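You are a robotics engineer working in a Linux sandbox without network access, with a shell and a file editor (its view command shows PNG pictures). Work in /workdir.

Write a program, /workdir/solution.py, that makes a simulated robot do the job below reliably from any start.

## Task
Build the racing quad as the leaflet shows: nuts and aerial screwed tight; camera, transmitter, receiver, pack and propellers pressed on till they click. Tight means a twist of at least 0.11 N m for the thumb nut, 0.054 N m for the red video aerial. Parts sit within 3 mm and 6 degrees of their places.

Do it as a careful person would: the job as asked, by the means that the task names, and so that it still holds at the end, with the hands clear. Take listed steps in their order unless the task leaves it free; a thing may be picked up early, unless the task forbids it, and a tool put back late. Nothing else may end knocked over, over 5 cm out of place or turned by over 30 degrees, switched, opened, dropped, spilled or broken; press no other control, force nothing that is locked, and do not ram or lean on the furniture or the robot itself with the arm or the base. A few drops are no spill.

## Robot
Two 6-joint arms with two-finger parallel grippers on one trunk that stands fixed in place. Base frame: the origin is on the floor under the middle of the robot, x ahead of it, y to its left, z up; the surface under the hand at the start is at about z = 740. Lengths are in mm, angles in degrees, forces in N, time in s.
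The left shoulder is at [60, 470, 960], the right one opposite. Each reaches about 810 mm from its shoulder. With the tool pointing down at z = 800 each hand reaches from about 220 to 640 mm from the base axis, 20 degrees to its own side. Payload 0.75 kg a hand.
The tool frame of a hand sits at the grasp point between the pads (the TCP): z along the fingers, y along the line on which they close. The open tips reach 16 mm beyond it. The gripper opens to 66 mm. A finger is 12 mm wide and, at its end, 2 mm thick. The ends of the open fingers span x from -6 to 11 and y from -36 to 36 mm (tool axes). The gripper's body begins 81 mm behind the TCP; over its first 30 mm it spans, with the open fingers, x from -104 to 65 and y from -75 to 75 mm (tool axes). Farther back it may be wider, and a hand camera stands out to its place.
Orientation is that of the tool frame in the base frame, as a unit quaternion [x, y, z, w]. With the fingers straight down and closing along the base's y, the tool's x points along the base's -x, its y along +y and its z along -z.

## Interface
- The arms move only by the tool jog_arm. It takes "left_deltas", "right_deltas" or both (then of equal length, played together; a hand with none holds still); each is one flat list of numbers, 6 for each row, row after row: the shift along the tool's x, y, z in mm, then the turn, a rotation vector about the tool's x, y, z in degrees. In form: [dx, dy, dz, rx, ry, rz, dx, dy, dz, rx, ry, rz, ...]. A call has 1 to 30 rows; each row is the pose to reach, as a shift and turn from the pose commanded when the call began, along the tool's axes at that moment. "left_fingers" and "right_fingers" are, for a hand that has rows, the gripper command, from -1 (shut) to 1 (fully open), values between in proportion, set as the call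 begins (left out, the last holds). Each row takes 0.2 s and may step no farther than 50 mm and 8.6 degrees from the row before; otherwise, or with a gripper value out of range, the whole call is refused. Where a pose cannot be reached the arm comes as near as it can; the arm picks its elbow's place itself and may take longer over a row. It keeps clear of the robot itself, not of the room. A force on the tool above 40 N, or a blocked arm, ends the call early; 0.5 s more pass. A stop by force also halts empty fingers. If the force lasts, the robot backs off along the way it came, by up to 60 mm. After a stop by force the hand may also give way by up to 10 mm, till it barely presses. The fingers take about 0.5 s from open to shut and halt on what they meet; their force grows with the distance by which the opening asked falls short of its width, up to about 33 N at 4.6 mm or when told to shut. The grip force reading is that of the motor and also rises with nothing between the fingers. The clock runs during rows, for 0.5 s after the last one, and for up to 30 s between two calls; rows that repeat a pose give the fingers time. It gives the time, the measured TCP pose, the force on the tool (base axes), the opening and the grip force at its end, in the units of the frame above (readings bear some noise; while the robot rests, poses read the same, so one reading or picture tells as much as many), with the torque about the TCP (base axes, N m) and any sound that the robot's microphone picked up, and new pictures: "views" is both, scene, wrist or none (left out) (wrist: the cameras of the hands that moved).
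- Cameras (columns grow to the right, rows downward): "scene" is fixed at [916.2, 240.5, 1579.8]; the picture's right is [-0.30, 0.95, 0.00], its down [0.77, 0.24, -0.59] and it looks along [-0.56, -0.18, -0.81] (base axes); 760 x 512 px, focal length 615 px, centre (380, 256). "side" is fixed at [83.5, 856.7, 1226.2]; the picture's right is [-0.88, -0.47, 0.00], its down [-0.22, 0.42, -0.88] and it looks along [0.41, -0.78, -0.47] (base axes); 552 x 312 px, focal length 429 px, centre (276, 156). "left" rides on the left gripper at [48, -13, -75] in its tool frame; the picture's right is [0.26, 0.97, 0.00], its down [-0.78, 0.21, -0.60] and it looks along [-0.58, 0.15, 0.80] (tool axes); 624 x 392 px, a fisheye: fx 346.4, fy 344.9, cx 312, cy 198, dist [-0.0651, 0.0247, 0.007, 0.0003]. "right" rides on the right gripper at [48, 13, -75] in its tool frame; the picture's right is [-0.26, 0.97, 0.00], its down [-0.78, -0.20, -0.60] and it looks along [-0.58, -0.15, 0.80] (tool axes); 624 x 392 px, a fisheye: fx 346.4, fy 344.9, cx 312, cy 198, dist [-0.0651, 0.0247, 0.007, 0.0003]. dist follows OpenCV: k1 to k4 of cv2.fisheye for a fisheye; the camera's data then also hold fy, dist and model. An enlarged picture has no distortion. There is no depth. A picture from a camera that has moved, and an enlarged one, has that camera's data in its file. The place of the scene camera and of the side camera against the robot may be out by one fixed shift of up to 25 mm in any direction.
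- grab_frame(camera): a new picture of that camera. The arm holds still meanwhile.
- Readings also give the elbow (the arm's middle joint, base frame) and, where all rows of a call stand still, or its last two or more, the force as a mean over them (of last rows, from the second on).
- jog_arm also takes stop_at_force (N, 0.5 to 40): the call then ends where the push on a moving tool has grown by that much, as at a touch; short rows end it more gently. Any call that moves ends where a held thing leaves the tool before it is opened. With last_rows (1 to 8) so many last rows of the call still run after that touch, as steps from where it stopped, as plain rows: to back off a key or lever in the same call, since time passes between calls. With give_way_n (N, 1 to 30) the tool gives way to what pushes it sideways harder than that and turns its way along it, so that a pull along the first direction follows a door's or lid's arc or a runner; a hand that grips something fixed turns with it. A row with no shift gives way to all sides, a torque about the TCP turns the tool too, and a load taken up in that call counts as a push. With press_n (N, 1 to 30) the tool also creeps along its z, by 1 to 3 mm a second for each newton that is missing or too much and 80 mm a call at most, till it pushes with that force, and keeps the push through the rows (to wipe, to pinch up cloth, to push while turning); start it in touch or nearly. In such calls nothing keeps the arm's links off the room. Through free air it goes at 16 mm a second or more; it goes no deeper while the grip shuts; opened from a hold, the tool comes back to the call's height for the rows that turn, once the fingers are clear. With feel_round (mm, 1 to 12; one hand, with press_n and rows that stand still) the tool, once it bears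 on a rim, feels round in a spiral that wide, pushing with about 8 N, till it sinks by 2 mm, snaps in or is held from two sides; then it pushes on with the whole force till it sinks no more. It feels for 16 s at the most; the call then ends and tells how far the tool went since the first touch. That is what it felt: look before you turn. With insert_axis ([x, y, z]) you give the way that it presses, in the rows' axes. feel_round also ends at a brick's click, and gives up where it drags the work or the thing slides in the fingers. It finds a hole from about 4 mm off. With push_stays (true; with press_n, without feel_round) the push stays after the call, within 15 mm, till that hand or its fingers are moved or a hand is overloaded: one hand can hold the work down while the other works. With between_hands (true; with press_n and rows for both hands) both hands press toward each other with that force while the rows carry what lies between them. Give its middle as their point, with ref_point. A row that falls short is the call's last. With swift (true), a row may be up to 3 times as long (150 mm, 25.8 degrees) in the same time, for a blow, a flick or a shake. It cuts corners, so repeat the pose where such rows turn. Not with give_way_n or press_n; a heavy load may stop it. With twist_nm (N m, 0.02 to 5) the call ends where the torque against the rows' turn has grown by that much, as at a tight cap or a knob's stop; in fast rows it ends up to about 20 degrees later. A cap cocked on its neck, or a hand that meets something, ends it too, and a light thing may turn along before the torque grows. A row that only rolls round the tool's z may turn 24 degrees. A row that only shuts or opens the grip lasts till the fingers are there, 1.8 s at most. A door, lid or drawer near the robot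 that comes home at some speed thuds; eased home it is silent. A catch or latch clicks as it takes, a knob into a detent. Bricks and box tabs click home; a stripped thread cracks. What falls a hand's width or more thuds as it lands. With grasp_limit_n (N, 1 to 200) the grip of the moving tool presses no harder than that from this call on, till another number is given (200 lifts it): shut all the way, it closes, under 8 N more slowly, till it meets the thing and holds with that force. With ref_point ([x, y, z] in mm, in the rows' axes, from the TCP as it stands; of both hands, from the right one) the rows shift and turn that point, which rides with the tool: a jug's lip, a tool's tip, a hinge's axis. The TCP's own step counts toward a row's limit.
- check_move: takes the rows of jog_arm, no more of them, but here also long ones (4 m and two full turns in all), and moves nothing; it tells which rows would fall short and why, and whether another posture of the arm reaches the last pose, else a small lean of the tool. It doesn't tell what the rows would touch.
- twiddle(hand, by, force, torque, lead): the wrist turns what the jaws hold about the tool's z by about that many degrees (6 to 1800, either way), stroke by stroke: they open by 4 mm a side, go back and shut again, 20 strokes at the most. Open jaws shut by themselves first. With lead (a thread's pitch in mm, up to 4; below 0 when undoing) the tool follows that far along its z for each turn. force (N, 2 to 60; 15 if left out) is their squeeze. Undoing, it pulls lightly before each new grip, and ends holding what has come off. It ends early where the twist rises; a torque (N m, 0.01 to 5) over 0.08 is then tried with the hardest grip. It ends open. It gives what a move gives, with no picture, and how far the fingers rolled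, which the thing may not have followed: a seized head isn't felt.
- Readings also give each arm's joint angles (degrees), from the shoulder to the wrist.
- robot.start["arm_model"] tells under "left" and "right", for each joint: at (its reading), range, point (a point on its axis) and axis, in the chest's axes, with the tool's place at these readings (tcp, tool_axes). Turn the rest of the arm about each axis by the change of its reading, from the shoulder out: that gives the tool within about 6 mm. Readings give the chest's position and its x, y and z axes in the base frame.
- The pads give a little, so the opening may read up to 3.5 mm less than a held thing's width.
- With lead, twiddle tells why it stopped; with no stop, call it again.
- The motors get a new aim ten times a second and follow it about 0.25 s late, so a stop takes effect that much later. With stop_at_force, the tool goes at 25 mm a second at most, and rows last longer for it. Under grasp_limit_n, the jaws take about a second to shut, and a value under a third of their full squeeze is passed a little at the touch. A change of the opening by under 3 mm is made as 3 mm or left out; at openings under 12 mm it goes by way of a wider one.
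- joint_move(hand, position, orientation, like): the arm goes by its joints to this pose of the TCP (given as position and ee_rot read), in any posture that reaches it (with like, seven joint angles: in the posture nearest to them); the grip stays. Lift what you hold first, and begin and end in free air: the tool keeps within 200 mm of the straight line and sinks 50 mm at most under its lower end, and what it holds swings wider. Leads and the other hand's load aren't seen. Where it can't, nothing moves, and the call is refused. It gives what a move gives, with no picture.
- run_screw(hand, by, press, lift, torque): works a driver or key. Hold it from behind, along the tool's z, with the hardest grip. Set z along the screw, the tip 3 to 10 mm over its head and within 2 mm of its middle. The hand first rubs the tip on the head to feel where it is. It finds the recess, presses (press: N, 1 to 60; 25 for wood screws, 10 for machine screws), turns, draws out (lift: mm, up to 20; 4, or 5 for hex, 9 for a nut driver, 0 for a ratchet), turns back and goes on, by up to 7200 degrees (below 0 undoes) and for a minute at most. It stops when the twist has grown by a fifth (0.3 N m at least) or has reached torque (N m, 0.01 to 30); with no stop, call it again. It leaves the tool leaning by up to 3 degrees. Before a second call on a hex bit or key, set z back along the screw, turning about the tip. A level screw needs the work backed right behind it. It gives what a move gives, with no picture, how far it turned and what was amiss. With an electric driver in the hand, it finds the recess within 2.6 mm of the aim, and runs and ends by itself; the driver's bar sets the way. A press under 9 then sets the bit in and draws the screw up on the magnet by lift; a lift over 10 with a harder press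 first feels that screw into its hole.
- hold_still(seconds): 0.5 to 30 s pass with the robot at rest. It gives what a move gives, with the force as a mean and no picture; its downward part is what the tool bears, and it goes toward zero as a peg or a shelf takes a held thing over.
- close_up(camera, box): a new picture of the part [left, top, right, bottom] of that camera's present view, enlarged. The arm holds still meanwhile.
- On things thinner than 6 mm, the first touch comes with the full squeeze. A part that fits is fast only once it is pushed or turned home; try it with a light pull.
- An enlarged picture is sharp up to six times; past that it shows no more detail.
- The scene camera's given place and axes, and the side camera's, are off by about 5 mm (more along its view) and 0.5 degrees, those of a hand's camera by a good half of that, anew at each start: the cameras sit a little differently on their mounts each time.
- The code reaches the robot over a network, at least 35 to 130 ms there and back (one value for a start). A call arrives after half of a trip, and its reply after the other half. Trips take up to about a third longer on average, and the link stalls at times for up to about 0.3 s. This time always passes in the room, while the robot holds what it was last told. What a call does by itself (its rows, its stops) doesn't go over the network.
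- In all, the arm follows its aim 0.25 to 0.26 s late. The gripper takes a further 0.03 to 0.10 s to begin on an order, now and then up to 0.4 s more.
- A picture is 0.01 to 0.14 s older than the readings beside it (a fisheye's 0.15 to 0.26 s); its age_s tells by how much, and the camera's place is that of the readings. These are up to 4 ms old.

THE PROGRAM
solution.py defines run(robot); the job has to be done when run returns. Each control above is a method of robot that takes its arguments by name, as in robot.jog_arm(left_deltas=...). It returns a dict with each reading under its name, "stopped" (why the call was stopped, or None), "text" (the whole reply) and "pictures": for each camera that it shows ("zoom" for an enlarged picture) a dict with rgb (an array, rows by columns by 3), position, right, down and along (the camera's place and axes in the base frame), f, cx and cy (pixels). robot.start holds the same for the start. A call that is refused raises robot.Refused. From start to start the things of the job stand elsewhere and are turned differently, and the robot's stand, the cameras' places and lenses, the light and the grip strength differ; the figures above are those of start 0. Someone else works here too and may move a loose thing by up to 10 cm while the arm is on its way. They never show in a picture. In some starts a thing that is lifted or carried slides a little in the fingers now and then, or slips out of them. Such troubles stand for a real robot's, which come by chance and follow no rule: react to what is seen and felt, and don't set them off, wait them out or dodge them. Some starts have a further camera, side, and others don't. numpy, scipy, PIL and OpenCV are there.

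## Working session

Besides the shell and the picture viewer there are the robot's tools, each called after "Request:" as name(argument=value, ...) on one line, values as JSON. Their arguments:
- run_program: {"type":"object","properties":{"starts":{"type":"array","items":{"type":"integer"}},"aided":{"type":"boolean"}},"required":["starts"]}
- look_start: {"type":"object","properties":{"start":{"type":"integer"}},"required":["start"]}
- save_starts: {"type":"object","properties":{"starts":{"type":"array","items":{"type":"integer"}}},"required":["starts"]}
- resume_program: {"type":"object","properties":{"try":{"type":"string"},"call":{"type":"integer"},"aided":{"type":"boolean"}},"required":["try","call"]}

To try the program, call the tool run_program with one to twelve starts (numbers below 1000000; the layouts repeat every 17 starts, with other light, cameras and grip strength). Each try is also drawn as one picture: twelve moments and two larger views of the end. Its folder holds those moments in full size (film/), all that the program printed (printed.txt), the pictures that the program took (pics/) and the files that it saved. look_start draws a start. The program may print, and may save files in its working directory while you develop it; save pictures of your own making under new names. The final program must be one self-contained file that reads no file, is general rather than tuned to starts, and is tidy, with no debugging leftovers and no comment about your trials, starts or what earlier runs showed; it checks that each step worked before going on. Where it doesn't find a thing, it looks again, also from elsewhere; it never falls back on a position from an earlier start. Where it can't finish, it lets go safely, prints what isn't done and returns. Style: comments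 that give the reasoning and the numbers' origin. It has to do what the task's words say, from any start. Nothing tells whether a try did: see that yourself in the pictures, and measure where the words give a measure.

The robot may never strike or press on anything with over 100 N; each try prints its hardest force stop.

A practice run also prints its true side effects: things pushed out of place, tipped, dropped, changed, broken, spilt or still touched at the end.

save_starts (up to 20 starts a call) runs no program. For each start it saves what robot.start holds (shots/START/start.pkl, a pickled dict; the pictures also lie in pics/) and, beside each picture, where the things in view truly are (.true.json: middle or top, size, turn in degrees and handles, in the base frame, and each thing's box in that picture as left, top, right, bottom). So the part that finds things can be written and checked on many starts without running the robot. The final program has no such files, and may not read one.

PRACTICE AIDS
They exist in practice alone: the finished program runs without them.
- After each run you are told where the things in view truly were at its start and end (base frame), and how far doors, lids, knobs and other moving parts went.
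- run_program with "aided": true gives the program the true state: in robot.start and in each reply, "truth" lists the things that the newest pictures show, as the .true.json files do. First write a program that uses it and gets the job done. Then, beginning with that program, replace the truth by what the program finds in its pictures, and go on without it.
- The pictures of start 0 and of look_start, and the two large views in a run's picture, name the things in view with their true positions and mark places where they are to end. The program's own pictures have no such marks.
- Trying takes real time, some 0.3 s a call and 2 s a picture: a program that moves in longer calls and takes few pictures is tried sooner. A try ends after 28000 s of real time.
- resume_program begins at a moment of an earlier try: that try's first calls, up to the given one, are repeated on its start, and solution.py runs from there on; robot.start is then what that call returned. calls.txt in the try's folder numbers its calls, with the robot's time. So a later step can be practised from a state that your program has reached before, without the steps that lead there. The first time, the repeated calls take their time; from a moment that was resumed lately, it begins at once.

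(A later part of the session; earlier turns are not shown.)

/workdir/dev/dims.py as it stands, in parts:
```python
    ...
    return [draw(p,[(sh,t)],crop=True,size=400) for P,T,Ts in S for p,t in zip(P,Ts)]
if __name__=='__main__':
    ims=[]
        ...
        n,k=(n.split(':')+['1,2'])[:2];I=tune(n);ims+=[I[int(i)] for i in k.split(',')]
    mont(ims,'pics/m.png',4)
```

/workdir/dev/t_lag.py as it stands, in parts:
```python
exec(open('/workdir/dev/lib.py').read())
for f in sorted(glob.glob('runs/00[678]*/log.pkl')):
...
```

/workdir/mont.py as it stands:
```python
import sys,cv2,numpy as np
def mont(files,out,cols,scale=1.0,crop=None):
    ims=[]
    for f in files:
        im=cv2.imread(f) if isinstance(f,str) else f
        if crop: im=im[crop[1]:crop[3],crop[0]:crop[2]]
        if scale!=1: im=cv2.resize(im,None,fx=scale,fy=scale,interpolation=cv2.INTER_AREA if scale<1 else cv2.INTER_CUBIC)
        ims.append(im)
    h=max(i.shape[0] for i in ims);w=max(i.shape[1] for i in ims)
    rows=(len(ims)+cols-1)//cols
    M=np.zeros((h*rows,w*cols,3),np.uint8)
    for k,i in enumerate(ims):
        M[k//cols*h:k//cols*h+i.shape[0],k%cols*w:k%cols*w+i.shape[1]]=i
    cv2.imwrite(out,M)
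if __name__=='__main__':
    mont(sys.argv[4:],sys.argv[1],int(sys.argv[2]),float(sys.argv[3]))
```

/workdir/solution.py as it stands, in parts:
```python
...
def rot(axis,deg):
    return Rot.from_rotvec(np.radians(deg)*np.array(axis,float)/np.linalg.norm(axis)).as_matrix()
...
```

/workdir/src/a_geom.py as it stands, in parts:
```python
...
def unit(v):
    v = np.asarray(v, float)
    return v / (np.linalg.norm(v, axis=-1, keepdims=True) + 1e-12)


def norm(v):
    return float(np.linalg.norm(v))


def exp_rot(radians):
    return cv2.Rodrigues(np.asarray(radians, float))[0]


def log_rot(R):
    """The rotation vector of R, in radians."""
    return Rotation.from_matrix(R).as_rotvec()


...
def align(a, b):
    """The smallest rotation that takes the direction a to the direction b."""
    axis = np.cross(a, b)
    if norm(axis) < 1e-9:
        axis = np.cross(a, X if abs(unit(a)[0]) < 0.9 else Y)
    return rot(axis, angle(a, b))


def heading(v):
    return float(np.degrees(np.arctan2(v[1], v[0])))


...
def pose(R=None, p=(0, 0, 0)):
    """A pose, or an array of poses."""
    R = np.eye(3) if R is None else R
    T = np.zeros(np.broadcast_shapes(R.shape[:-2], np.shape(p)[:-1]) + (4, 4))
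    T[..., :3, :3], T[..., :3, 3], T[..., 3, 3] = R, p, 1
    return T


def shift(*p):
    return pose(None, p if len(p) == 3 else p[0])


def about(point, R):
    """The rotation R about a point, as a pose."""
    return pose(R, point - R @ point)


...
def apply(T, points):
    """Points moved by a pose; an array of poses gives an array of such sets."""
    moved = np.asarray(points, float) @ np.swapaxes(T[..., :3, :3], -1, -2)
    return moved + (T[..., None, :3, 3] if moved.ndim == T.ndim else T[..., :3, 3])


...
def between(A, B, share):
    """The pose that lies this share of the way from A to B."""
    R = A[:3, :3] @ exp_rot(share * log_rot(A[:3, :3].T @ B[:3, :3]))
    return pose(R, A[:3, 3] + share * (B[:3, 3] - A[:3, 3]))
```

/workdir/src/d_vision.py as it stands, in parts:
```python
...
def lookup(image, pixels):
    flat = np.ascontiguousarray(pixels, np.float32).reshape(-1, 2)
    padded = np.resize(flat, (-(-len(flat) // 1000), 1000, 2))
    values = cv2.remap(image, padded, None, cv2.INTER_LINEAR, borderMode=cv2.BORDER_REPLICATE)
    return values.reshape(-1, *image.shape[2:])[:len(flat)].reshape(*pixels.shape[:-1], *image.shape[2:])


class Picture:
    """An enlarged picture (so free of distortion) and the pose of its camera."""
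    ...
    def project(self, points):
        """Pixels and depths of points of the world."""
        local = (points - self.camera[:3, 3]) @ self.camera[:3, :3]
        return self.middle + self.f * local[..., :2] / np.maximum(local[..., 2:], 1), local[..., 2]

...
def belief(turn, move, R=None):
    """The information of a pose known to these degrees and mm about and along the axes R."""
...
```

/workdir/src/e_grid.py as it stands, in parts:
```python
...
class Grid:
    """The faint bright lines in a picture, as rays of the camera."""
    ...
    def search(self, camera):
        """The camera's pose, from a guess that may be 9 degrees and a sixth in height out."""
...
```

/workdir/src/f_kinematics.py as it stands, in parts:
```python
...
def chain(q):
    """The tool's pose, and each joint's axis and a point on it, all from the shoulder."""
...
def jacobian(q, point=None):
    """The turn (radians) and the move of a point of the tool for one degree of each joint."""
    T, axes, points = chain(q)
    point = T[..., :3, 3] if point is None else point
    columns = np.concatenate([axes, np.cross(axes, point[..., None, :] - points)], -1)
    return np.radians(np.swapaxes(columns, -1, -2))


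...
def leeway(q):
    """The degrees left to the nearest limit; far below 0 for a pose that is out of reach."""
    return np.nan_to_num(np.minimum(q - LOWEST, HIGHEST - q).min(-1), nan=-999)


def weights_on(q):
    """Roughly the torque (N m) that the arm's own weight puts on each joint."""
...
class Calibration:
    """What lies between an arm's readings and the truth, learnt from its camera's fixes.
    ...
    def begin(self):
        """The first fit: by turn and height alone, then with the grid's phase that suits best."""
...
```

```bash
cd /workdir && cat > src/g_arm.py <<'E'
# ============================================================================
# Moving an arm and looking with its camera.
# ============================================================================
OPEN = 66.0


class Arm:
    """One arm.  Paths are lists of joint readings; poses are true poses of the tool."""

    # Every joint comes to its last stop the same way round, so friction leaves it
    # short by a like amount each time.  The run-up lifts the tool some 30 mm.
    RUN_UP = np.array([-0.7, -2.5, -1.5, 1.5, 1.5, 1.5])
    RUN_IN = (1, 1, 0.7, 0.5, 0.35, 0.22, 0.12, 0.06, 0.02, 0)

    def __init__(self, robot, side):
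        self.robot, self.side = robot, side
        self.sign = 1 if side == "left" else -1
        start = robot.start
        self.shoulder = np.add(start["arm_model"][side]["point"][1], start["chest position"])
        self.read(start)
        self.aim, self.lag = self.q.copy(), np.zeros(6)
        self.way = np.zeros(6)
        # How far each joint trails its aim (degrees) going up in angle, and going down.
        self.trail = np.array([[-0.14, -0.42, -0.4, -0.2, -0.2, -0.2], [0.12, 1.3, 0.4, 0.2, 0.25, 0.15]])
        self.last_short = np.array([-0.16, -0.37, -0.31, 0.14, 0.17, 0.03])
        self.lens = {k: v for k, v in start["pictures"][side].items() if k != "rgb"}
        axes = Rotation.from_matrix(np.array([self.lens[k] for k in ("right", "down", "along")]).T)
        mount = inv(chain(self.q)[0]) @ pose(axes.as_matrix(), self.lens["position"] - self.shoulder)
        self.calibration = Calibration(self.shoulder, mount)
        self.patch, self.patched_at = np.zeros(6), EYE
        self.grey = None
        self.held, self.in_hand = None, EYE

    def read(self, reply):
        """The tool's pose is read more finely than the joints, so it sharpens their angles."""
        side = self.side
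        q = np.delete(reply[side + "_joint angles"], 2) * np.where([1, 0, 0, 1, 0, 1], -self.sign, 1)
        read = pose(Rotation.from_quat(reply[side + "_ee_rot"]).as_matrix(),
                    reply[side + "_position"] - self.shoulder)
        J, trust = jacobian(q), belief(0.04, 0.06)
        self.q = q + np.linalg.solve(J.T @ trust @ J + np.eye(6) / 0.03 ** 2,
                                     J.T @ trust @ gap(read, chain(q)[0]))
        self.reply, self.width = reply, reply[side + "_grip_width"]
        self.force = np.array(reply.get(side + "_mean force", reply[side + "_ft_force"]), float)

    # ------------------------------------------------------------ true poses
    @property
    def mount(self):
        return self.calibration.mount

    def _patch(self, T):
        """The newest fix mends the calibration, the less the farther from where it was made."""
        way = gap(T, self.patched_at)
        share = np.exp(-(norm(way[3:]) / 150) ** 2 - (norm(way[:3]) / 0.6) ** 2)
        centre = self.patched_at[:3, 3]
        return shift(share * self.patch[3:]) @ about(centre, exp_rot(share * self.patch[:3]))

    def tool_at(self, q):
        T = self.calibration.tool(q)
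        return self._patch(T) @ T

    @property
    def tool(self):
        return self.tool_at(self.q)

    def joints(self, T):
        return self.calibration.joints(inv(self._patch(T)) @ T)

    def truly(self, camera):
        """Take this as where the camera truly is now."""
        self.patched_at = self.calibration.tool(self.q)
        self.patch = gap(camera @ inv(self.mount), self.patched_at)

    # ---------------------------------------------------------------- moving
    def send(self, aims, **options):
        """Play these joint aims as rows.  False if the robot stopped on the way."""
        rows, last = [], self.aim
        for aim in aims:
            step = gap(*chain(np.array([aim, last]))[0])
            count = int(max(norm(step[3:]) / 44, np.degrees(norm(step[:3])) / 7.5, np.abs(aim - last).max() / 12)) + 1
            rows += [last + (aim - last) * (k + 1) / count for k in range(count)]
            last = aim
        for part in np.array_split(np.array(rows), -(-len(rows) // 30)):
            steps = inv(chain(self.aim)[0]) @ chain(part)[0]
            deltas = np.c_[steps[:, :3, 3], np.degrees(log_rot(steps[:, :3, :3]))]
            self.read(self.robot.jog_arm(**{self.side + "_deltas": deltas.ravel().tolist()}, **options))
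            self.aim = part[-1]
            if self.reply["stopped"]:
                # A stop makes the pose reached the pose commanded.
                self.aim, self.lag, self.way = self.q.copy(), np.zeros(6), np.zeros(6)
                return False
        return True

    def _trail(self, q, way):
        """The shoulder's friction grows with its load, which is 6 N m halfway out."""
        load = np.ones(6)
        load[1] = max(weights_on(q)[1], 1.5) / 6
        return np.where(way > 0, self.trail[0], self.trail[1] * load), load

    def follow(self, path, pace=38.0, rest=2, **options):
        """Go along a path at up to 'pace' mm a row, easing in and out.

        Where a joint turns round, its aim first jumps across the band in which it sticks.
        """
        path = np.array([self.q, *path])
        steps = np.diff(path, axis=0)
        middles = np.einsum("nij,nj->ni", jacobian(path[:-1] + steps / 2), steps)
        lengths = np.maximum(np.linalg.norm(middles[:, 3:], axis=1),
                             np.maximum(300 * np.linalg.norm(middles[:, :3], axis=1), 3 * np.abs(steps).max(1)))
        marks = np.r_[0, np.cumsum(lengths + 1e-6)]
        aims, gone, speed, last = [], 0.0, 0.0, self.q
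        self.lag = self.q - self.aim
        while gone < marks[-1]:
            speed = min(pace, 1.6 * speed + 0.2 * pace, 0.55 * (marks[-1] - gone) + 0.8)
            gone = min(gone + speed, marks[-1])
            q = np.array([np.interp(gone, marks, column) for column in path.T])
            ahead = np.array([np.interp(gone + 4, marks, column) for column in path.T]) - last
            moving = np.abs(ahead) > 0.12
            turned = moving & (np.sign(ahead) != self.way)
            self.way = np.where(moving, np.sign(ahead), self.way)
            renew = turned | moving & (gone > 25)
            self.lag = np.where(renew, self._trail(q, self.way)[0], self.lag)
            aims.append(q - self.lag)
            last = q
        went = self.send(aims + aims[-1:] * rest, **options)
        if went and marks[-1] > 60:
            trail, load = self._trail(self.q, self.way)
            tail = path[-1] - np.array([np.interp(marks[-1] - 30, marks, column) for column in path.T])
            miss = np.clip(self.q - self.aim - trail, -0.5, 0.5) * (tail * self.way > 0.6)
            self.trail += 0.2 * miss * np.array([self.way > 0, (self.way < 0) / load])
        return went

    def line(self, T):
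        """The path that takes the tool straight to a pose."""
        here = self.tool
        step = gap(T, here)
        count = int(max(norm(step[3:]) / 12, np.degrees(norm(step[:3])) / 5)) + 1
        return [self.joints(between(here, T, (k + 1) / count)) for k in range(count)]

    def settle(self, T, point=(0, 0, 0), within=0.4, tries=6):
        """Bring a point of the tool over its place, with run-ups till it is near enough."""
        goal = self.joints(T)
        for k in range(tries):
            aim = goal - self.last_short
            if not self.send([aim + share * self.RUN_UP for share in self.RUN_IN] + [aim]):
                return False
            self.way = -np.sign(self.RUN_UP)
            self.last_short += 0.4 * np.clip(self.q - goal, -0.6, 0.6)
            miss = apply(self.tool, point) - apply(T, point)
            if norm(miss[:2]) < within * (1 + 0.2 * k) and abs(miss[2]) < 1.5:
                break
        return True

    def fingers(self, width, **options):
        command = float(np.clip(2 * width / OPEN - 1, -1, 1))
        return self.send([self.aim] * 3, **{self.side + "_fingers": command}, **options)

    # --------------------------------------------------------------- looking
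    def zoom(self, target=None, radius=60.0):
        """An enlarged picture of a ball round the target, or of the whole middle of the view."""
        camera, lens = self.tool @ self.mount, self.lens
        size, centre, half = np.array([624, 392]), np.array([312, 196]), 196
        if target is not None:
            local = apply(inv(camera), target)
            off = np.arctan2(norm(local[:2]), local[2])
            centre = (lens["cx"], lens["cy"]) + lens["f"] * off * (1 + lens["dist"][0] * off ** 2) * unit(local[:2])
            half = int(np.clip(lens["f"] * np.arctan2(radius, norm(local)), 55, 196))
        corner = np.clip(centre - half, 0, size - 2 * half).astype(int)
        box = np.r_[corner, corner + 2 * half].tolist()
        picture = Picture(self.robot.close_up(camera=self.side, box=box)["pictures"]["zoom"], camera, self.grey)
        self.grey = picture.grey
        picture.q, picture.width = self.q, self.width
        return picture


E
cat > build.py <<'E'
"""build.py [experiment file]: solution.py = src/*.py (+ the experiment, with logging)"""
import glob,sys
s=''.join(open(f).read() for f in sorted(glob.glob('/workdir/src/*.py')))
if len(sys.argv)>1: s+='\n'+open('/workdir/dev/logwrap.py').read()+'\n'+open(sys.argv[1]).read()+'\n'+'run=logged(run)\n'
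else: s=s.rstrip()+'\n'
open('/workdir/solution.py','w').write(s);compile(s,'solution.py','exec')
E
cat > dev/logwrap.py <<'E'
import pickle as _pickle, time as _time, traceback as _tb
LOG=[]
def note(**k): LOG.append(dict(k='note',**k))
class _Robot:
    def __init__(s,r): s._r=r;s.start=r.start;s.Refused=r.Refused;s.n=0
    def __getattr__(s,name):
        f=getattr(s._r,name)
        def g(**kw):
            s.n+=1;r=f(**kw)
            e={k:v for k,v in r.items() if k!='pictures'}
            LOG.append(dict(k='call',n=s.n,name=name,kw=kw,r=e,pics={c:{k:v for k,v in p.items() if k!='rgb'} for c,p in r.get('pictures',{}).items()}))
            if r.get('stopped'): print(f'[{s.n}] STOPPED',r['stopped'])
            return r
        return g
_zoom,_send=Arm.zoom,Arm.send
def _z(s,*a,**k):
    p=_zoom(s,*a,**k);p.n=s.robot.n;LOG.append(dict(k='pic',n=p.n,side=s.side,q=s.q,width=s.width,pic=p,tag=TAG[0]));_old.append(LOG[-1])
    while len(_old)>24: _freeze(_old.pop(0))
    return p
def _freeze(l):
    p=l.pop('pic');l.update(camera=p.camera,f=p.f,cx=p.middle[0],cy=p.middle[1],grey=p.grey,blockers=[b[1] for b in p.blockers])
def _s(s,aims,**k):
    q0=s.q;r=_send(s,aims,**k);LOG.append(dict(k='send',n=s.robot.n,side=s.side,q0=q0,q=s.q,aim=np.array(aims[-1]),way=s.way.copy(),tool=s.tool,force=s.force,width=s.width,tag=TAG[0],t=s.reply['time_s']));return r
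Arm.zoom,Arm.send=_z,_s
TAG=[''];_old=[]
np.set_printoptions(precision=2,suppress=True,linewidth=200)
def logged(run):
    def r(robot):
        try: run(_Robot(robot))
        except Exception: print(_tb.format_exc())
        finally:
            for l in _old: _freeze(l)
            _pickle.dump(LOG,open('log.pkl','wb'));print('cpu',round(_time.process_time()))
    return r
E
cat >> dev/lib.py <<'E'
class Run:
    """a try's log and pictures"""
    def __init__(s,name):
        s.dir=sorted(glob.glob(f'/workdir/runs/{name}*'))[0];s.L=pickle.load(open(s.dir+'/log.pkl','rb'));s.pics=[l for l in s.L if l['k']=='pic'];s.notes=[l for l in s.L if l['k']=='note']
        s.sends=[l for l in s.L if l['k']=='send'];s.calls=[l for l in s.L if l['k']=='call']
    def pic(s,l):
        if isinstance(l,int): l=next(p for p in s.pics if p['n']==l)
        p=Picture(dict(l,rgb=cv2.imread(f"{s.dir}/pics/{l['n']:03d}_zoom.png")[:,:,::-1].copy()),l['camera'].copy(),l['grey']);p.q,p.width,p.side,p.n,p.tag=l['q'],l['width'],l['side'],l['n'],l['tag'];return p
E
mkdir -p exp; cat > exp/e13.py <<'E'
DOWN=np.diag([-1.,1,-1])
def view(arm,target,dist,azimuth,dip,roll=0,ray=(-.42,.13,.9)):
    """camera ray 'ray' (tool axes) hits the target, coming along azimuth, dip from the vertical"""
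    ray=unit(np.array(ray)*[1,arm.sign,1]);R=rot(Z,azimuth)@rot(Y,-dip)@rot(Z,roll)@DOWN@align(ray,Z)
    T=pose(R,np.array(target)-R@(arm.mount[:3,3]+ray*dist));return arm.joints(T)
def views(arm,target,dist,turn,dip):
    az=heading(np.array(target)-arm.shoulder)
    for k in range(12):
        q=view(arm,target,dist,az+turn*(1-k/12),dip+2*k)
        if leeway(q)>3: return q
def park(arm): arm.follow([arm.joints(pose(DOWN,(300,400*arm.sign,1040)))])
def survey(arm):
    P=[]
    for x,y,d,turn,dip in ((330,400,290,-10,22),(450,330,300,50,32),(580,400,300,10,25),(580,190,310,20,28),(450,230,290,-50,30),(330,190,290,25,22),(330,0,300,-15,25),(450,90,300,35,32),(570,10,320,0,30)):
        q=views(arm,(x,y*arm.sign,MAT),d,turn*arm.sign,dip)
        if q is None: print('no view',x,y);continue
        arm.follow([q],rest=3);p=arm.zoom();g=Grid(p);o=g.search(p.camera) if g.usable else None;P.append(p)
        if o: arm.calibration.fixes.append((p.q,o[0],np.linalg.inv(o[1]+belief(30,100))))
    m=arm.calibration.begin();m[:,:3]*=57.3;print(arm.side,len(m),m.std(0),arm.calibration.x[:6],arm.calibration.x[27:30])
    for p in P: p.camera=arm.calibration.tool(p.q)@arm.mount
def finger_pics(arm):
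    arm.follow([arm.joints(pose(rot(Z,-30*arm.sign)@rot(Y,15)@DOWN,(450,230*arm.sign,930)))],rest=3)
    for w in (40,16,66):
        arm.fingers(w);arm.send([arm.aim]*3);arm.zoom(apply(arm.tool,(0,0,5)),55)
def run(robot):
    L,R=Arm(robot,'left'),Arm(robot,'right');park(R)
    for a in (L,R):
        TAG[0]='survey';survey(a);TAG[0]='finger';finger_pics(a);park(a)
    note(x=[a.calibration.x for a in (L,R)],mount=[a.mount for a in (L,R)],trail=[a.trail for a in (L,R)])
    if not EXTRA: return
    TAG[0]='leaflet'
    for t in ((700,60,780),(700,-50,780),(700,-160,780),(770,60,850),(770,-50,850),(770,-160,850)):
        q=views(R,t,250,-25,45)
        if q is not None: R.follow([q],rest=3);R.zoom(np.array(t,float),85)
    TAG[0]='hand';R.fingers(40)
    for yaw in (0,45,90,135,180,-90,-45):
        R.follow([R.joints(pose(rot(Z,yaw+30)@DOWN,(400,-90,900)))],rest=3)
        for tz,dip,dist in ((915,80,190),(990,100,300)):
            L.follow([view(L,(400,-90,tz),dist,-60,dip,ray=(-.5,.15,.85))],rest=3);p=L.zoom(np.array([400,-90,tz]),dist*.5);note(n=p.n,other=R.tool,width=R.width)
E
cp exp/e13.py exp/e13b.py; echo "EXTRA=True" >> exp/e13b.py; echo "EXTRA=False" >> exp/e13.py
cat > dev/fake.py <<'E'
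"""dry run of solution.py against an ideal robot without pictures: checks rows and code paths"""
import pickle,sys,numpy as np,cv2,os
from scipy.spatial.transform import Rotation as Rot
g={};exec(compile(open('/workdir/solution.py').read(),'solution.py','exec'),g)
class Fake:
    class Refused(Exception): pass
    def __init__(s):
        s.start=pickle.load(open('/workdir/shots/3/start.pkl','rb'));s.r=dict(s.start,stopped=None);s.t=0
        s.T={h:g['pose'](Rot.from_quat(s.r[h+'_ee_rot']).as_matrix(),s.r[h+'_position']) for h in ('left','right')}
    def jog_arm(s,**k):
        for h,sg in (('left',1),('right',-1)):
            if h+'_deltas' not in k: continue
            D=np.reshape(k[h+'_deltas'],(-1,6));assert len(D)<=30 and np.isfinite(D).all();P=g['pose'](Rot.from_rotvec(D[:,3:],degrees=True).as_matrix(),D[:,:3]);P=np.r_[[np.eye(4)],P]
            e=g['gap'](P[1:],P[:-1]);assert np.linalg.norm(e[:,3:],axis=1).max()<50 and np.linalg.norm(e[:,:3],axis=1).max()<np.radians(8.6)
            low=(s.T[h]@P)[:,2,3].min();s.T[h]=T=s.T[h]@P[-1];q=g['solve_joints'](g['shift'](-60,-470*sg,-960)@T)*np.where([1,0,0,1,0,1],-sg,1)
            s.r[h+'_position']=T[:3,3];s.r[h+'_ee_rot']=Rot.from_matrix(T[:3,:3]).as_quat();s.r[h+'_joint angles']=np.insert(q,2,0);s.t+=.2*len(D)+.5;s.r['time_s']=s.t
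            if h+'_fingers' in k: s.r[h+'_grip_width']=33*(k[h+'_fingers']+1)
            if '-v' in sys.argv: print(h,len(D),T[:3,3].round(),T[:3,2].round(2),q.round(),round(low))
        return dict(s.r,pictures={})
    def close_up(s,camera,box):
        assert min(box)>=0 and box[2]<=624 and box[3]<=392
        return dict(pictures=dict(zoom=dict(rgb=np.full((624,624,3),170,np.uint8),f=430,cx=312,cy=312)))
os.chdir('/tmp');g['Calibration'].begin=lambda s:np.zeros((1,6))
r=Fake();g['run'](r);print('time',r.t)
E
python3 build.py exp/e13b.py && python3 dev/fake.py -v | awk '{printf "%s | ", $0; if (NR%2==0) print ""}' | cut -c1-200 | tail -45
```

```text
right 13 [ 299. -401. 1040.] [ 0.01  0.   -1.  ] [ 16. -21. 115.   0.  85.  16.] 1040 | left 16 [272. 428. 940.] [-0.09 -0.1  -0.99] [  5. -19. 134.   7.  70. -23.] 940 | 
left 16 [364. 278. 935.] [ 0.17 -0.05 -0.98] [ 34.  -1. 117.  -4.  54.  64.] 935 | left 16 [503. 398. 945.] [ 0.   -0.13 -0.99] [ 6. 19. 86.  8. 74.  4.] 935 | 
left 13 [488. 204. 950.] [ 0.03 -0.13 -0.99] [30. 27. 73.  6. 75. 18.] 945 | left 18 [437. 320. 935.] [-0.1  -0.11 -0.99] [ 18.  15.  95.   8.  74. -68.] 935 | 
left 16 [270. 215. 943.] [-0.09 -0.11 -0.99] [ 46.  -2. 115.   9.  66.  20.] 935 | left 15 [312.  76. 945.] [-0.12 -0.03 -0.99] [ 55.  26.  76.   7.  81. -24.] 943 | 
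left 17 [351. 109. 940.] [ 0.11 -0.16 -0.98] [51. 16. 92.  1. 61. 39.] 940 | left 16 [493.  82. 955.] [-0.03 -0.15 -0.99] [39. 51. 30.  8. 95. -4.] 940 | 
left 1 [0. 0. 0. 0. 0. 0.] [0. 0. 0. 0. 0. 0.] [0. 0. 0.] | left 12 [450. 231. 936.] [-0.21  0.13 -0.97] [31. 33. 67.  0. 94.  1.] 936 | 
left 3 [450. 231. 936.] [-0.21  0.13 -0.97] [31. 33. 67.  0. 94.  1.] 936 | left 3 [450. 231. 936.] [-0.21  0.13 -0.97] [31. 33. 67.  0. 94.  1.] 936 | 
left 3 [450. 231. 936.] [-0.21  0.13 -0.97] [31. 33. 67.  0. 94.  1.] 936 | left 3 [450. 231. 936.] [-0.21  0.13 -0.97] [31. 33. 67.  0. 94.  1.] 936 | 
left 3 [450. 231. 936.] [-0.21  0.13 -0.97] [31. 33. 67.  0. 94.  1.] 936 | left 3 [450. 231. 936.] [-0.21  0.13 -0.97] [31. 33. 67.  0. 94.  1.] 936 | 
left 14 [ 300.  400. 1040.] [ 0. -0. -1.] [ 16. -21. 115.   0.  86.  16.] 936 | right 12 [ 270. -428.  936.] [-0.11  0.1  -0.99] [  5. -18. 134.   7.  70. -23.] 936 | 
right 16 [ 362. -278.  934.] [ 0.17  0.05 -0.98] [ 34.  -1. 117.  -4.  54.  64.] 934 | right 16 [ 502. -398.  944.] [ 0.    0.13 -0.99] [ 6. 19. 87.  8. 73.  4.] 934 | 
right 13 [ 487. -205.  949.] [ 0.03  0.13 -0.99] [30. 27. 73.  6. 74. 18.] 944 | right 18 [ 438. -321.  935.] [-0.1   0.11 -0.99] [ 18.  15.  95.   8.  74. -68.] 935 | 
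right 16 [ 269. -215.  942.] [-0.09  0.11 -0.99] [ 46.  -2. 116.   9.  65.  20.] 935 | right 15 [312. -77. 944.] [-0.12  0.03 -0.99] [ 54.  25.  77.   7.  81. -24.] 942 | 
right 17 [ 350. -109.  940.] [ 0.11  0.16 -0.98] [51. 16. 92.  1. 60. 39.] 940 | right 16 [493. -82. 954.] [-0.02  0.15 -0.99] [39. 50. 32.  8. 94. -4.] 940 | 
right 1 [0. 0. 0. 0. 0. 0.] [0. 0. 0. 0. 0. 0.] [0. 0. 0.] | right 12 [ 450. -231.  937.] [-0.21 -0.13 -0.97] [31. 32. 67.  0. 94.  2.] 937 | 
right 3 [ 450. -231.  937.] [-0.21 -0.13 -0.97] [31. 32. 67.  0. 94.  2.] 937 | right 3 [ 450. -231.  937.] [-0.21 -0.13 -0.97] [31. 32. 67.  0. 94.  2.] 937 | 
right 3 [ 450. -231.  937.] [-0.21 -0.13 -0.97] [31. 32. 67.  0. 94.  2.] 937 | right 3 [ 450. -231.  937.] [-0.21 -0.13 -0.97] [31. 32. 67.  0. 94.  2.] 937 | 
right 3 [ 450. -231.  937.] [-0.21 -0.13 -0.97] [31. 32. 67.  0. 94.  2.] 937 | right 3 [ 450. -231.  937.] [-0.21 -0.13 -0.97] [31. 32. 67.  0. 94.  2.] 937 | 
right 14 [ 299. -400. 1040.] [ 0.  0. -1.] [ 16. -21. 115.   0.  86.  16.] 937 | right 23 [585.  -6. 872.] [ 0.42  0.38 -0.82] [41. 59. 36.  1. 50.  8.] 872 | 
right 11 [593. -72. 907.] [ 0.35  0.2  -0.91] [38. 58. 28. -4. 70. 25.] 872 | right 10 [ 595. -163.  909.] [ 0.35  0.14 -0.93] [31. 42. 57. -4. 59. 29.] 907 | 
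right 11 [646. -97. 942.] [ 0.47  0.31 -0.82] [32. 56. 28.  1. 61.  8.] 909 | right 10 [ 652. -172.  967.] [ 0.43  0.17 -0.89] [28. 53. 27. -3. 72. 20.] 942 | 
right 3 [ 652. -172.  967.] [ 0.43  0.17 -0.89] [28. 53. 27. -3. 72. 20.] 967 | right 15 [400. -90. 903.] [ 0.  0. -1.] [48. 34. 70.  0. 76. 18.] 903 | 
left 25 [350.  -6. 936.] [ 0.25 -0.73 -0.64] [ 54.  19. 103.  56.  16. -62.] 936 | left 21 [295.  90. 960.] [ 0.33 -0.88 -0.34] [  50.    2.  138.  147.   34. -157.] 936 | 
right 14 [400. -90. 900.] [ 0.  0. -1.] [ 48.  35.  70.  -0.  76. -27.] 900 | left 21 [350.  -6. 936.] [ 0.25 -0.73 -0.64] [ 54.  19. 103.  56.  16. -62.] 933 | 
left 21 [295.  90. 959.] [ 0.33 -0.88 -0.34] [  50.    2.  138.  147.   34. -157.] 936 | right 14 [400. -90. 900.] [ 0.  0. -1.] [ 48.  35.  70.  -0.  76. -72.] 900 | 
left 21 [350.  -6. 936.] [ 0.25 -0.73 -0.64] [ 54.  19. 103.  56.  16. -62.] 933 | left 21 [295.  90. 959.] [ 0.33 -0.88 -0.34] [  50.    2.  138.  147.   34. -157.] 935 | 
right 14 [400. -90. 900.] [ 0.  0. -1.] [  48.   35.   70.   -0.   76. -117.] 900 | left 21 [350.  -5. 936.] [ 0.25 -0.73 -0.64] [ 54.  19. 103.  56.  16. -61.] 933 | 
left 21 [295.  90. 959.] [ 0.33 -0.88 -0.34] [  50.    2.  138.  147.   34. -157.] 935 | right 14 [400. -90. 900.] [ 0.  0. -1.] [  48.   35.   70.   -0.   76. -162.] 900 | 
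left 21 [350.  -5. 936.] [ 0.25 -0.73 -0.64] [ 54.  19. 103.  56.  16. -61.] 933 | left 21 [296.  90. 958.] [ 0.33 -0.88 -0.34] [  50.    2.  138.  147.   34. -157.] 935 | 
right 23 [400. -90. 900.] [ 0.  0. -1.] [48. 35. 70. -0. 76. -4.] 900 | right 22 [400. -90. 900.] [ 0.  0. -1.] [ 48.  35.  70.  -0.  76. 108.] 900 | 
left 21 [350.  -5. 936.] [ 0.25 -0.73 -0.64] [ 54.  19. 103.  56.  16. -61.] 933 | left 21 [296.  90. 958.] [ 0.33 -0.88 -0.34] [  50.    3.  138.  147.   33. -157.] 934 | 
right 14 [400. -90. 900.] [ 0.  0. -1.] [48. 35. 70. -0. 76. 63.] 900 | left 21 [350.  -5. 936.] [ 0.25 -0.73 -0.64] [ 54.  19. 103.  56.  16. -61.] 933 | 
left 21 [296.  90. 958.] [ 0.33 -0.88 -0.34] [  50.    3.  138.  147.   33. -157.] 934 | cpu 2 | 
time 207.2999999999999 | 
```

```bash
cd /workdir && python3 - <<'E'
s=open('exp/e13b.py').read()
a=s.index("        for tz,dip,dist in");b=s.index("EXTRA=True")
s=s[:a]+'''        if yaw==0: L.follow([view(L,(400,-90,930),250,-70,78,ray=(-.5,.15,.85))],rest=3)
        for tz,rad in ((915,50),(1000,140)): p=L.zoom(np.array([400,-90,tz]),rad);note(n=p.n,other=R.tool,width=R.width)
'''+s[b:]
open('exp/e13b.py','w').write(s)
E
python3 build.py exp/e13b.py && python3 dev/fake.py -v | tail -12
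```

```text
right 3 [ 652. -172.  967.] [ 0.43  0.17 -0.89] [28. 53. 27. -3. 72. 20.] 967
right 15 [400. -90. 903.] [ 0.  0. -1.] [48. 34. 70.  0. 76. 18.] 903
left 25 [346.  56. 967.] [ 0.11 -0.74 -0.67] [ 45.  10. 108.  56.  32. -72.] 967
right 14 [400. -90. 900.] [ 0.  0. -1.] [ 48.  35.  70.  -0.  76. -27.] 900
right 14 [400. -90. 900.] [ 0.  0. -1.] [ 48.  35.  70.  -0.  76. -72.] 900
right 14 [400. -90. 900.] [ 0.  0. -1.] [  48.   35.   70.   -0.   76. -117.] 900
right 14 [400. -90. 900.] [ 0.  0. -1.] [  48.   35.   70.   -0.   76. -162.] 900
right 23 [400. -90. 900.] [ 0.  0. -1.] [48. 35. 70. -0. 76. -4.] 900
right 22 [400. -90. 900.] [ 0.  0. -1.] [ 48.  35.  70.  -0.  76. 108.] 900
right 14 [400. -90. 900.] [ 0.  0. -1.] [48. 35. 70. -0. 76. 63.] 900
cpu 2
time 146.20000000000002
```

Request:
run_program(starts=[3])

```text
start 3: the program ran to its end; ended at 157 s after 93 calls; force stops 0; side effects: none; picture: runs/013_start3/film.png
truly, at the start (base frame, mm): motor arm middle [290.0, 305.0, 750.0], turned -90.0 degrees; motor arm middle [404.0, 246.0, 768.0], turned -90.0 degrees; motor arm middle [446.0, 246.0, 768.0], turned -90.0 degrees; motor arm middle [488.0, 246.0, 768.0], turned -90.0 degrees; speed controller middle [505.0, 64.0, 753.0], turned -53.0 degrees; flight controller middle [612.0, 50.0, 753.0], turned 115.0 degrees; top plate middle [570.0, 254.0, 763.0], turned 0.0 degrees; nose camera middle [329.0, -108.0, 758.0], turned -171.0 degrees; video transmitter middle [434.0, 140.0, 760.0], turned -96.0 degrees; thumb nut middle [493.0, -231.0, 754.0], turned -16.0 degrees; thumb nut middle [371.0, -120.0, 754.0], turned -134.0 degrees; thumb nut middle [331.0, -3.0, 754.0], turned 49.0 degrees; thumb nut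 middle [497.0, -188.0, 754.0], turned 100.0 degrees; satellite receiver middle [508.0, 160.0, 755.0], turned -166.0 degrees; yellow race pack middle [613.0, -132.0, 762.0], turned 175.0 degrees; red video aerial middle [560.0, -320.0, 786.0], turned -90.0 degrees
truly, at the end (base frame, mm): motor arm middle [290.0, 305.0, 750.0], turned -90.0 degrees; motor arm middle [404.0, 246.0, 768.0], turned -90.0 degrees; motor arm middle [446.0, 246.0, 768.0], turned -90.0 degrees; motor arm middle [488.0, 246.0, 768.0], turned -90.0 degrees; speed controller middle [505.0, 64.0, 753.0], turned -53.0 degrees; flight controller middle [612.0, 50.0, 753.0], turned 115.0 degrees; top plate middle [570.0, 254.0, 763.0], turned 0.0 degrees; nose camera middle [329.0, -108.0, 758.0], turned -171.0 degrees; video transmitter middle [434.0, 140.0, 760.0], turned -96.0 degrees; thumb nut middle [493.0, -231.0, 754.0], turned -16.0 degrees; thumb nut middle [371.0, -120.0, 754.0], turned -134.0 degrees; thumb nut middle [331.0, -3.0, 754.0], turned 49.0 degrees; thumb nut middle [497.0, -188.0, 754.0], turned 100.0 degrees; satellite receiver middle [508.0, 160.0, 755.0], turned -166.0 degrees; yellow race pack middle [613.0, -132.0, 762.0], turned 175.0 degrees; red video aerial middle [560.0, -320.0, 786.0], turned -90.0 degrees
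left 8 [0.13 0.24 0.08 0.84 0.61 0.56] [-0.72  0.45 -1.15  1.92 -3.27  2.66] [ 6.68 10.07  3.74]
right 9 [0.05 0.2  0.05 0.92 0.38 0.28] [ 0.11 -0.37 -1.23 -0.61  2.44 -0.08] [ 2.09 10.44 -5.11]
cpu 4
```

```bash
cd /workdir && python3 build.py exp/e13.py && python3 - <<'E'
exec(open('dev/lib.py').read())
r=Run('013')
mont([r.pic(l).rgb[::-1,::-1,::-1] for l in r.pics if l['tag']=='leaflet'],'pics/a.png',3,.85)
H=[r.pic(l).rgb[:,:,::-1] for l in r.pics if l['tag']=='hand']
g=lambda im:(255*(im/255.)**.55).astype(np.uint8)
mont([g(h) for h in H[0::2]+H[1::2]],'pics/b.png',5,.5)
E
```

```text
[ WARN:0@0.204] global loadsave.cpp:275 findDecoder imread_('/workdir/runs/013_start3/pics/061_zoom.png'): can't open/read file: check file path/integrity
Traceback (most recent call last):
  File "<stdin>", line 3, in <module>
  File "<string>", line 29, in pic
TypeError: 'NoneType' object is not subscriptable
```

View /workdir/pics/a.png

```text
The path /workdir/pics/a.png does not exist. Please provide a valid path.
```

View /workdir/pics/b.png

```text
The path /workdir/pics/b.png does not exist. Please provide a valid path.
```

```bash
cd /workdir && ls runs/013_start3/pics/*.png | xargs -n1 basename | tr '\n' ' '; head -12 runs/013_start3/calls.txt; tail -3 runs/013_start3/calls.txt; python3 - <<'E'
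exec(open('dev/lib.py').read())
r=Run('013');print([l['n'] for l in r.pics]);print(r.calls[1]['r']['text']);print(r.calls[2]['r']['text'],r.calls[2]['pics'])
E
df -h /workdir | tail -1; du -sh runs
```

```text
000_left.png 000_right.png 000_scene.png 000_side.png 004_zoom.png 006_zoom.png 009_zoom.png 011_zoom.png 014_zoom.png 016_zoom.png 019_zoom.png 021_zoom.png 024_zoom.png 029_zoom.png 032_zoom.png 036_zoom.png 040_zoom.png 042_zoom.png 045_zoom.png 047_zoom.png 050_zoom.png 052_zoom.png 055_zoom.png 057_zoom.png 060_zoom.png 065_zoom.png 068_zoom.png 072_zoom.png 076_zoom.png 078_zoom.png 080_zoom.png 083_zoom.png 085_zoom.png 090_zoom.png 091_zoom.png 094_zoom.png 095_zoom.png 097_zoom.png 098_zoom.png 101_zoom.png 102_zoom.png 104_zoom.png 105_zoom.png 109_zoom.png 110_zoom.png 113_zoom.png 114_zoom.png 1 3.2 s jog_arm
2 7.0 s jog_arm
3 7.0 s close_up
4 11.0 s jog_arm
5 11.1 s close_up
6 14.4 s jog_arm
7 14.5 s close_up
8 17.8 s jog_arm
9 17.8 s close_up
10 22.1 s jog_arm
11 22.2 s close_up
12 26.1 s jog_arm
91 157.1 s jog_arm
92 157.2 s close_up
93 157.2 s close_up
[3, 5, 7, 9, 11, 13, 15, 17, 19, 23, 26, 29, 32, 34, 36, 38, 40, 42, 44, 46, 48, 52, 55, 58, 61, 63, 65, 67, 69, 73, 74, 76, 77, 79, 80, 82, 83, 85, 86, 89, 90, 92, 93]
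time_s: 7.0
left_position: [271.9, 424.8, 939.6]
left_ee_rot: [0.224, 0.972, -0.063, -0.035]
left_ft_force: [1.5, -0.1, -0.3]
left_mean force: [2.35, -0.09, 0.12]
left_torque: [0.09, 0.06, -0.04]
left_grip_width: 66.0
left_grip_force: 0.0
left_joint angles: [5.9, -18.7, 0.0, 133.6, 7.1, 70.3, -22.8]
left_elbow: [20.0, 474.0, 1263.0]
right_position: [299.8, -399.4, 1040.6]
right_ee_rot: [-0.002, 1.0, 0.004, 0.0]
right_ft_force: [2.0, 0.3, 0.9]
right_mean force: [2.22, 0.8, 0.78]
right_torque: [-0.04, -0.01, 0.01]
right_grip_width: 66.0
right_grip_force: 0.0
right_joint angles: [16.1, -20.6, 0.0, 114.7, 0.5, 85.8, 15.8]
right_elbow: [12.0, -484.0, 1262.2]
left joints allow a turn about the tool's z of: [150.0, -190.0]
chest position: [0.1, 0.0, 959.9]
chest axes: [[1.0, 0.0, 0.0], [0.0, 1.0, 0.0], [0.0, 0.0, 1.0]]
1.17 times; it has an f, cx and cy of its own {'zoom': {'position': array([ 230.3,  442.9, 1016.8]), 'right': array([ 0.19,  0.97, -0.12]), 'down': array([ 0.84, -0.09,  0.53]), 'along': array([ 0.51, -0.2 , -0.84]), 'f': 404.8, 'cx': 311.8, 'cy': 316.2, 'age_s': 0.201}}
/dev/vda        252G  2.0G   80G   3% /
437M	runs
```

```bash
cd /workdir && python3 - <<'E'
s=open('dev/lib.py').read()
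s=s.replace("s.sends=[","s.files=dict(zip([l['n'] for l in s.pics],sorted(glob.glob(s.dir+'/pics/*_zoom.png'),key=lambda f:int(f.split('/')[-1].split('_')[0]))[-len(s.pics):]));s.sends=[").replace("""f"{s.dir}/pics/{l['n']:03d}_zoom.png\"""","s.files[l['n']]")
open('dev/lib.py','w').write(s)
exec(open('dev/lib.py').read())
r=Run('013')
mont([r.pic(l).rgb[::-1,::-1,::-1] for l in r.pics if l['tag']=='leaflet'],'pics/a.png',3,.85)
H=[r.pic(l).rgb[:,:,::-1] for l in r.pics if l['tag']=='hand']
g=lambda im:(255*(im/255.)**.55).astype(np.uint8)
mont([g(h) for h in H[0::2]+H[1::2]],'pics/b.png',5,.5)
E
```

```text
(no output)
```

View /workdir/pics/a.png

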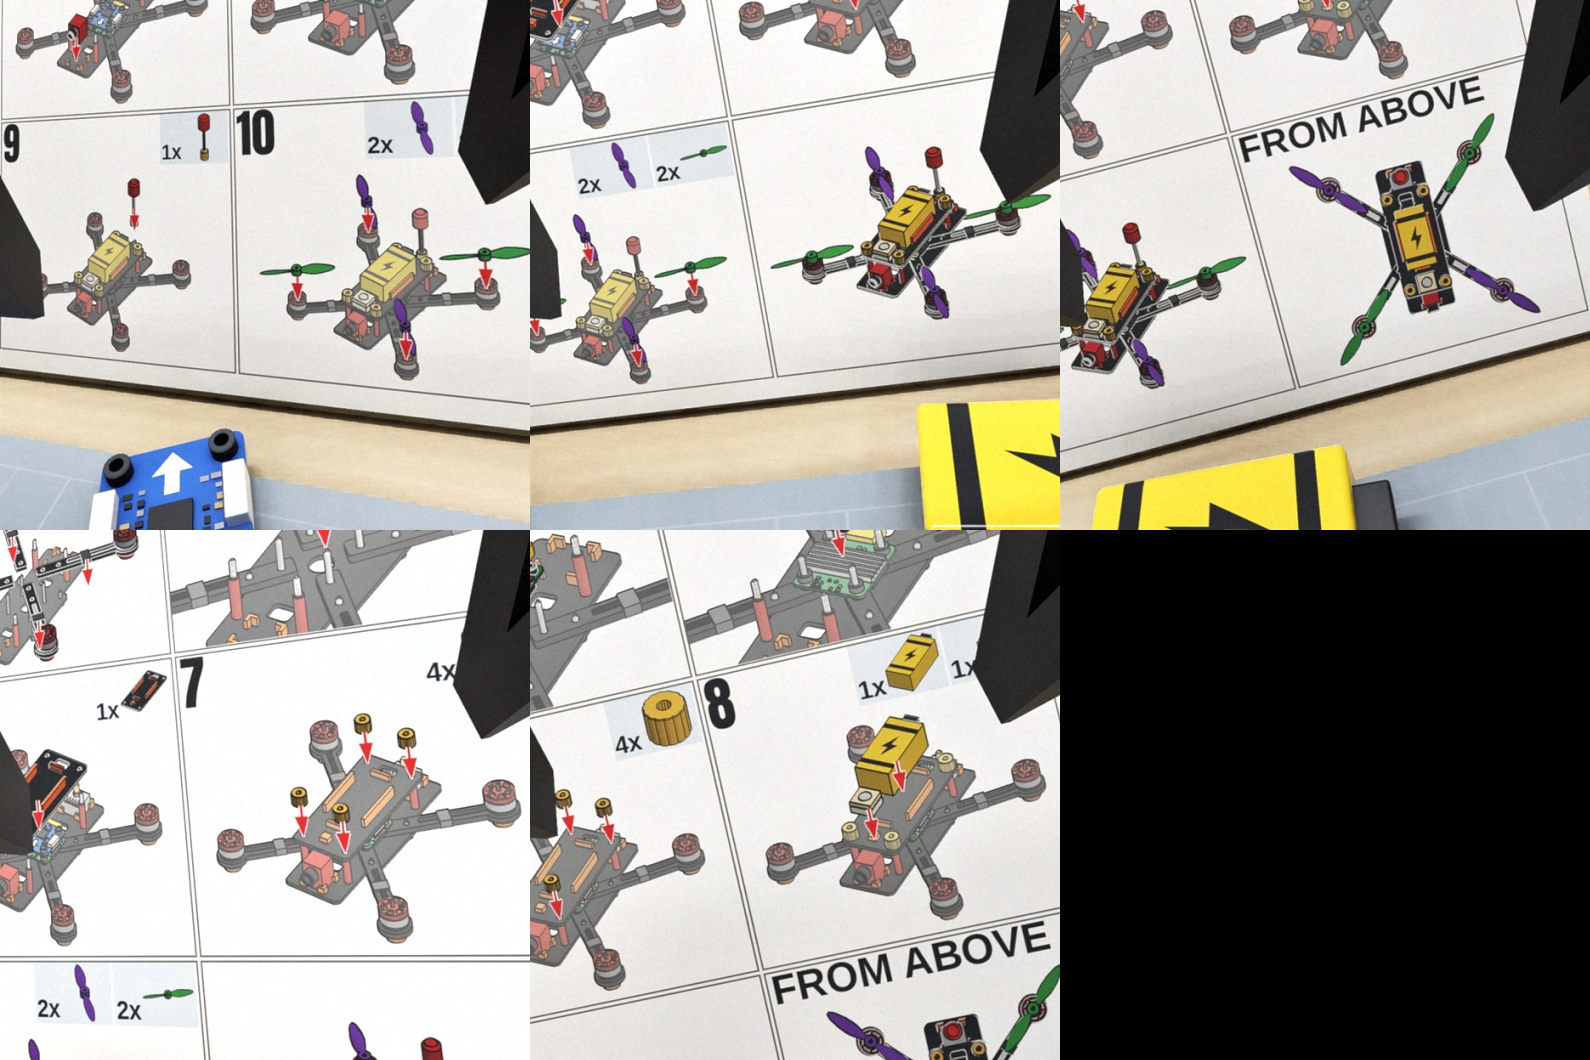

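View /workdir/pics/b.png

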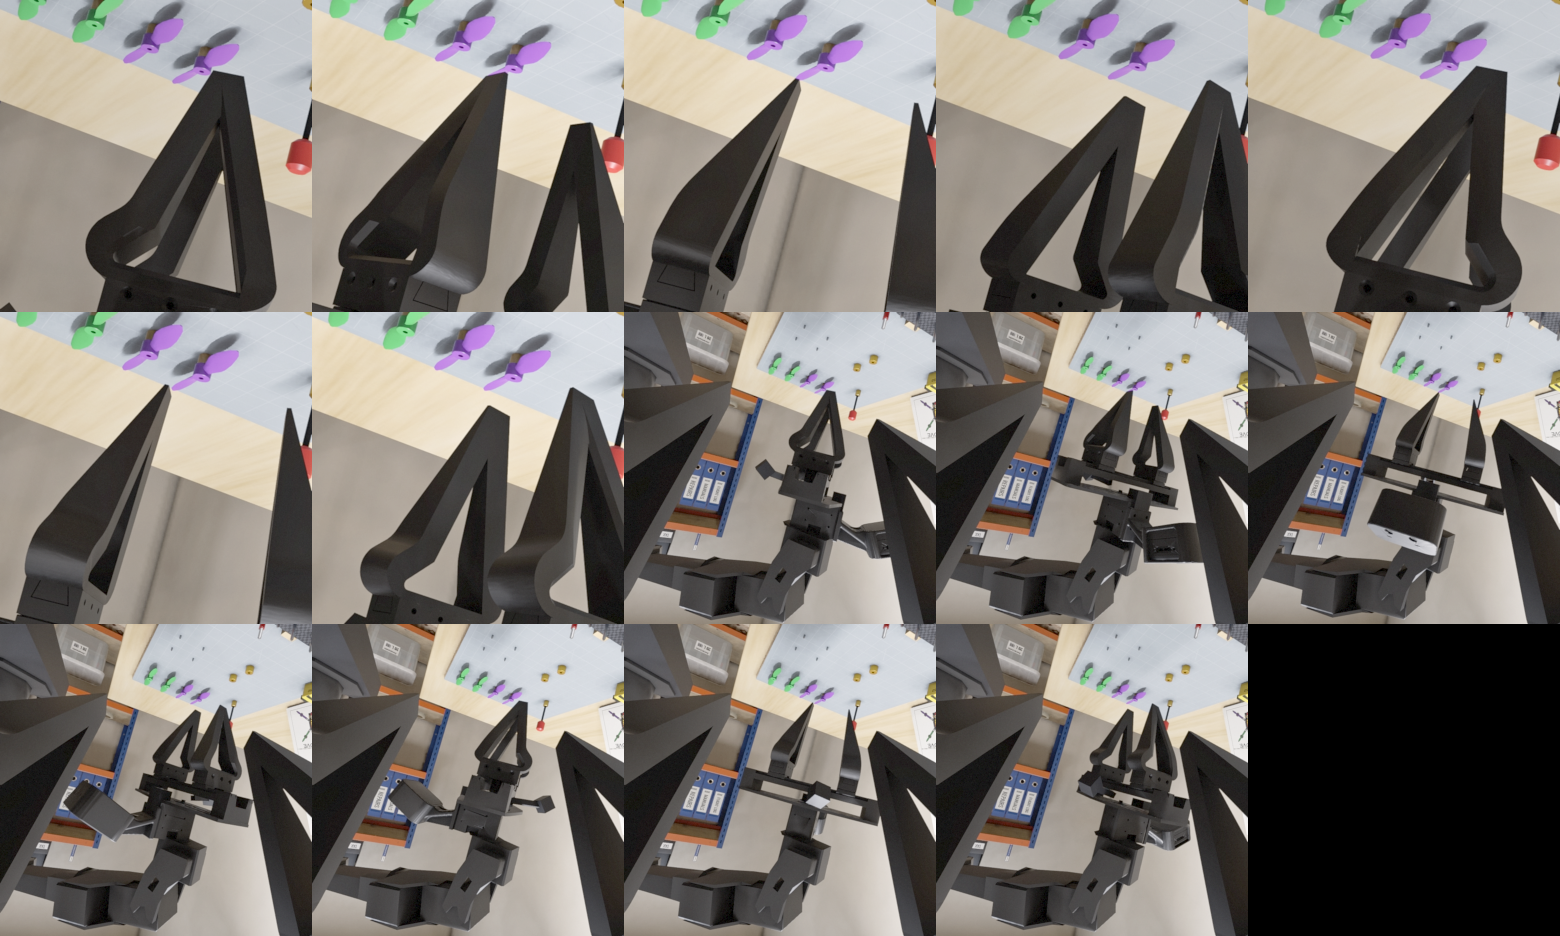

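```bash
cd /workdir && cat > dev/hand0.py <<'E'
exec(open('/workdir/dev/lib.py').read())
r=Run('013');N=[n for n in r.notes if 'other' in n]
def rect_view(n,origin,u,v,ur,vr,ppm):
    p=r.pic(n['n']);T=n['other'];U,V=np.meshgrid(np.arange(*ur,1/ppm),np.arange(*vr,1/ppm))
    P=np.array(origin,float)+U[...,None]*u+V[...,None]*v
    im=lookup(p.rgb,p.project(apply(T,P.reshape(-1,3)))[0].reshape(*U.shape,2))[:,:,::-1];im=(255*(im/255.)**.5).astype(np.uint8).copy()
    st=10 if ppm>4 else 20
    for a in range(-200,200,st):
        x=int((a-ur[0])*ppm);y=int((a-vr[0])*ppm)
        cv2.line(im,(x,0),(x,2000),(0,200,200) if a else (0,0,255),1);cv2.line(im,(0,y),(2000,y),(0,200,200) if a else (0,0,255),1)
        cv2.putText(im,str(a),(x+2,10),0,.35,(255,0,0));cv2.putText(im,str(a),(0,y-2),0,.35,(255,0,0))
    print(apply(inv(T),p.camera[:3,3]),n['width'])
    return im
if __name__=='__main__':
    A=[rect_view(N[0],(0,20,0),X,Z,(-45,45),(-75,30),5),rect_view(N[8],(0,-20,0),X,Z,(-45,45),(-75,30),5),rect_view(N[4],(0,0,0),Y,Z,(-45,45),(-75,30),5)]
    B=[rect_view(N[1],(0,0,0),X,Z,(-130,95),(-230,30),2),rect_view(N[9],(0,0,0),X,Z,(-130,95),(-230,30),2),rect_view(N[11],(0,0,0),Y,Z,(-112,112),(-230,30),2)]
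    mont(A+B,'pics/m.png',3)
E
python3 dev/hand0.py
```

```text
[-41.48 241.9  -79.66] 40.0
[  42.6  -242.44  -78.35] 40.0
[-242.69  -44.23  -80.29] 40.0
[-41.48 241.9  -79.66] 40.0
[  42.6  -242.44  -78.35] 40.0
[243.05  45.37 -78.71] 40.0
```

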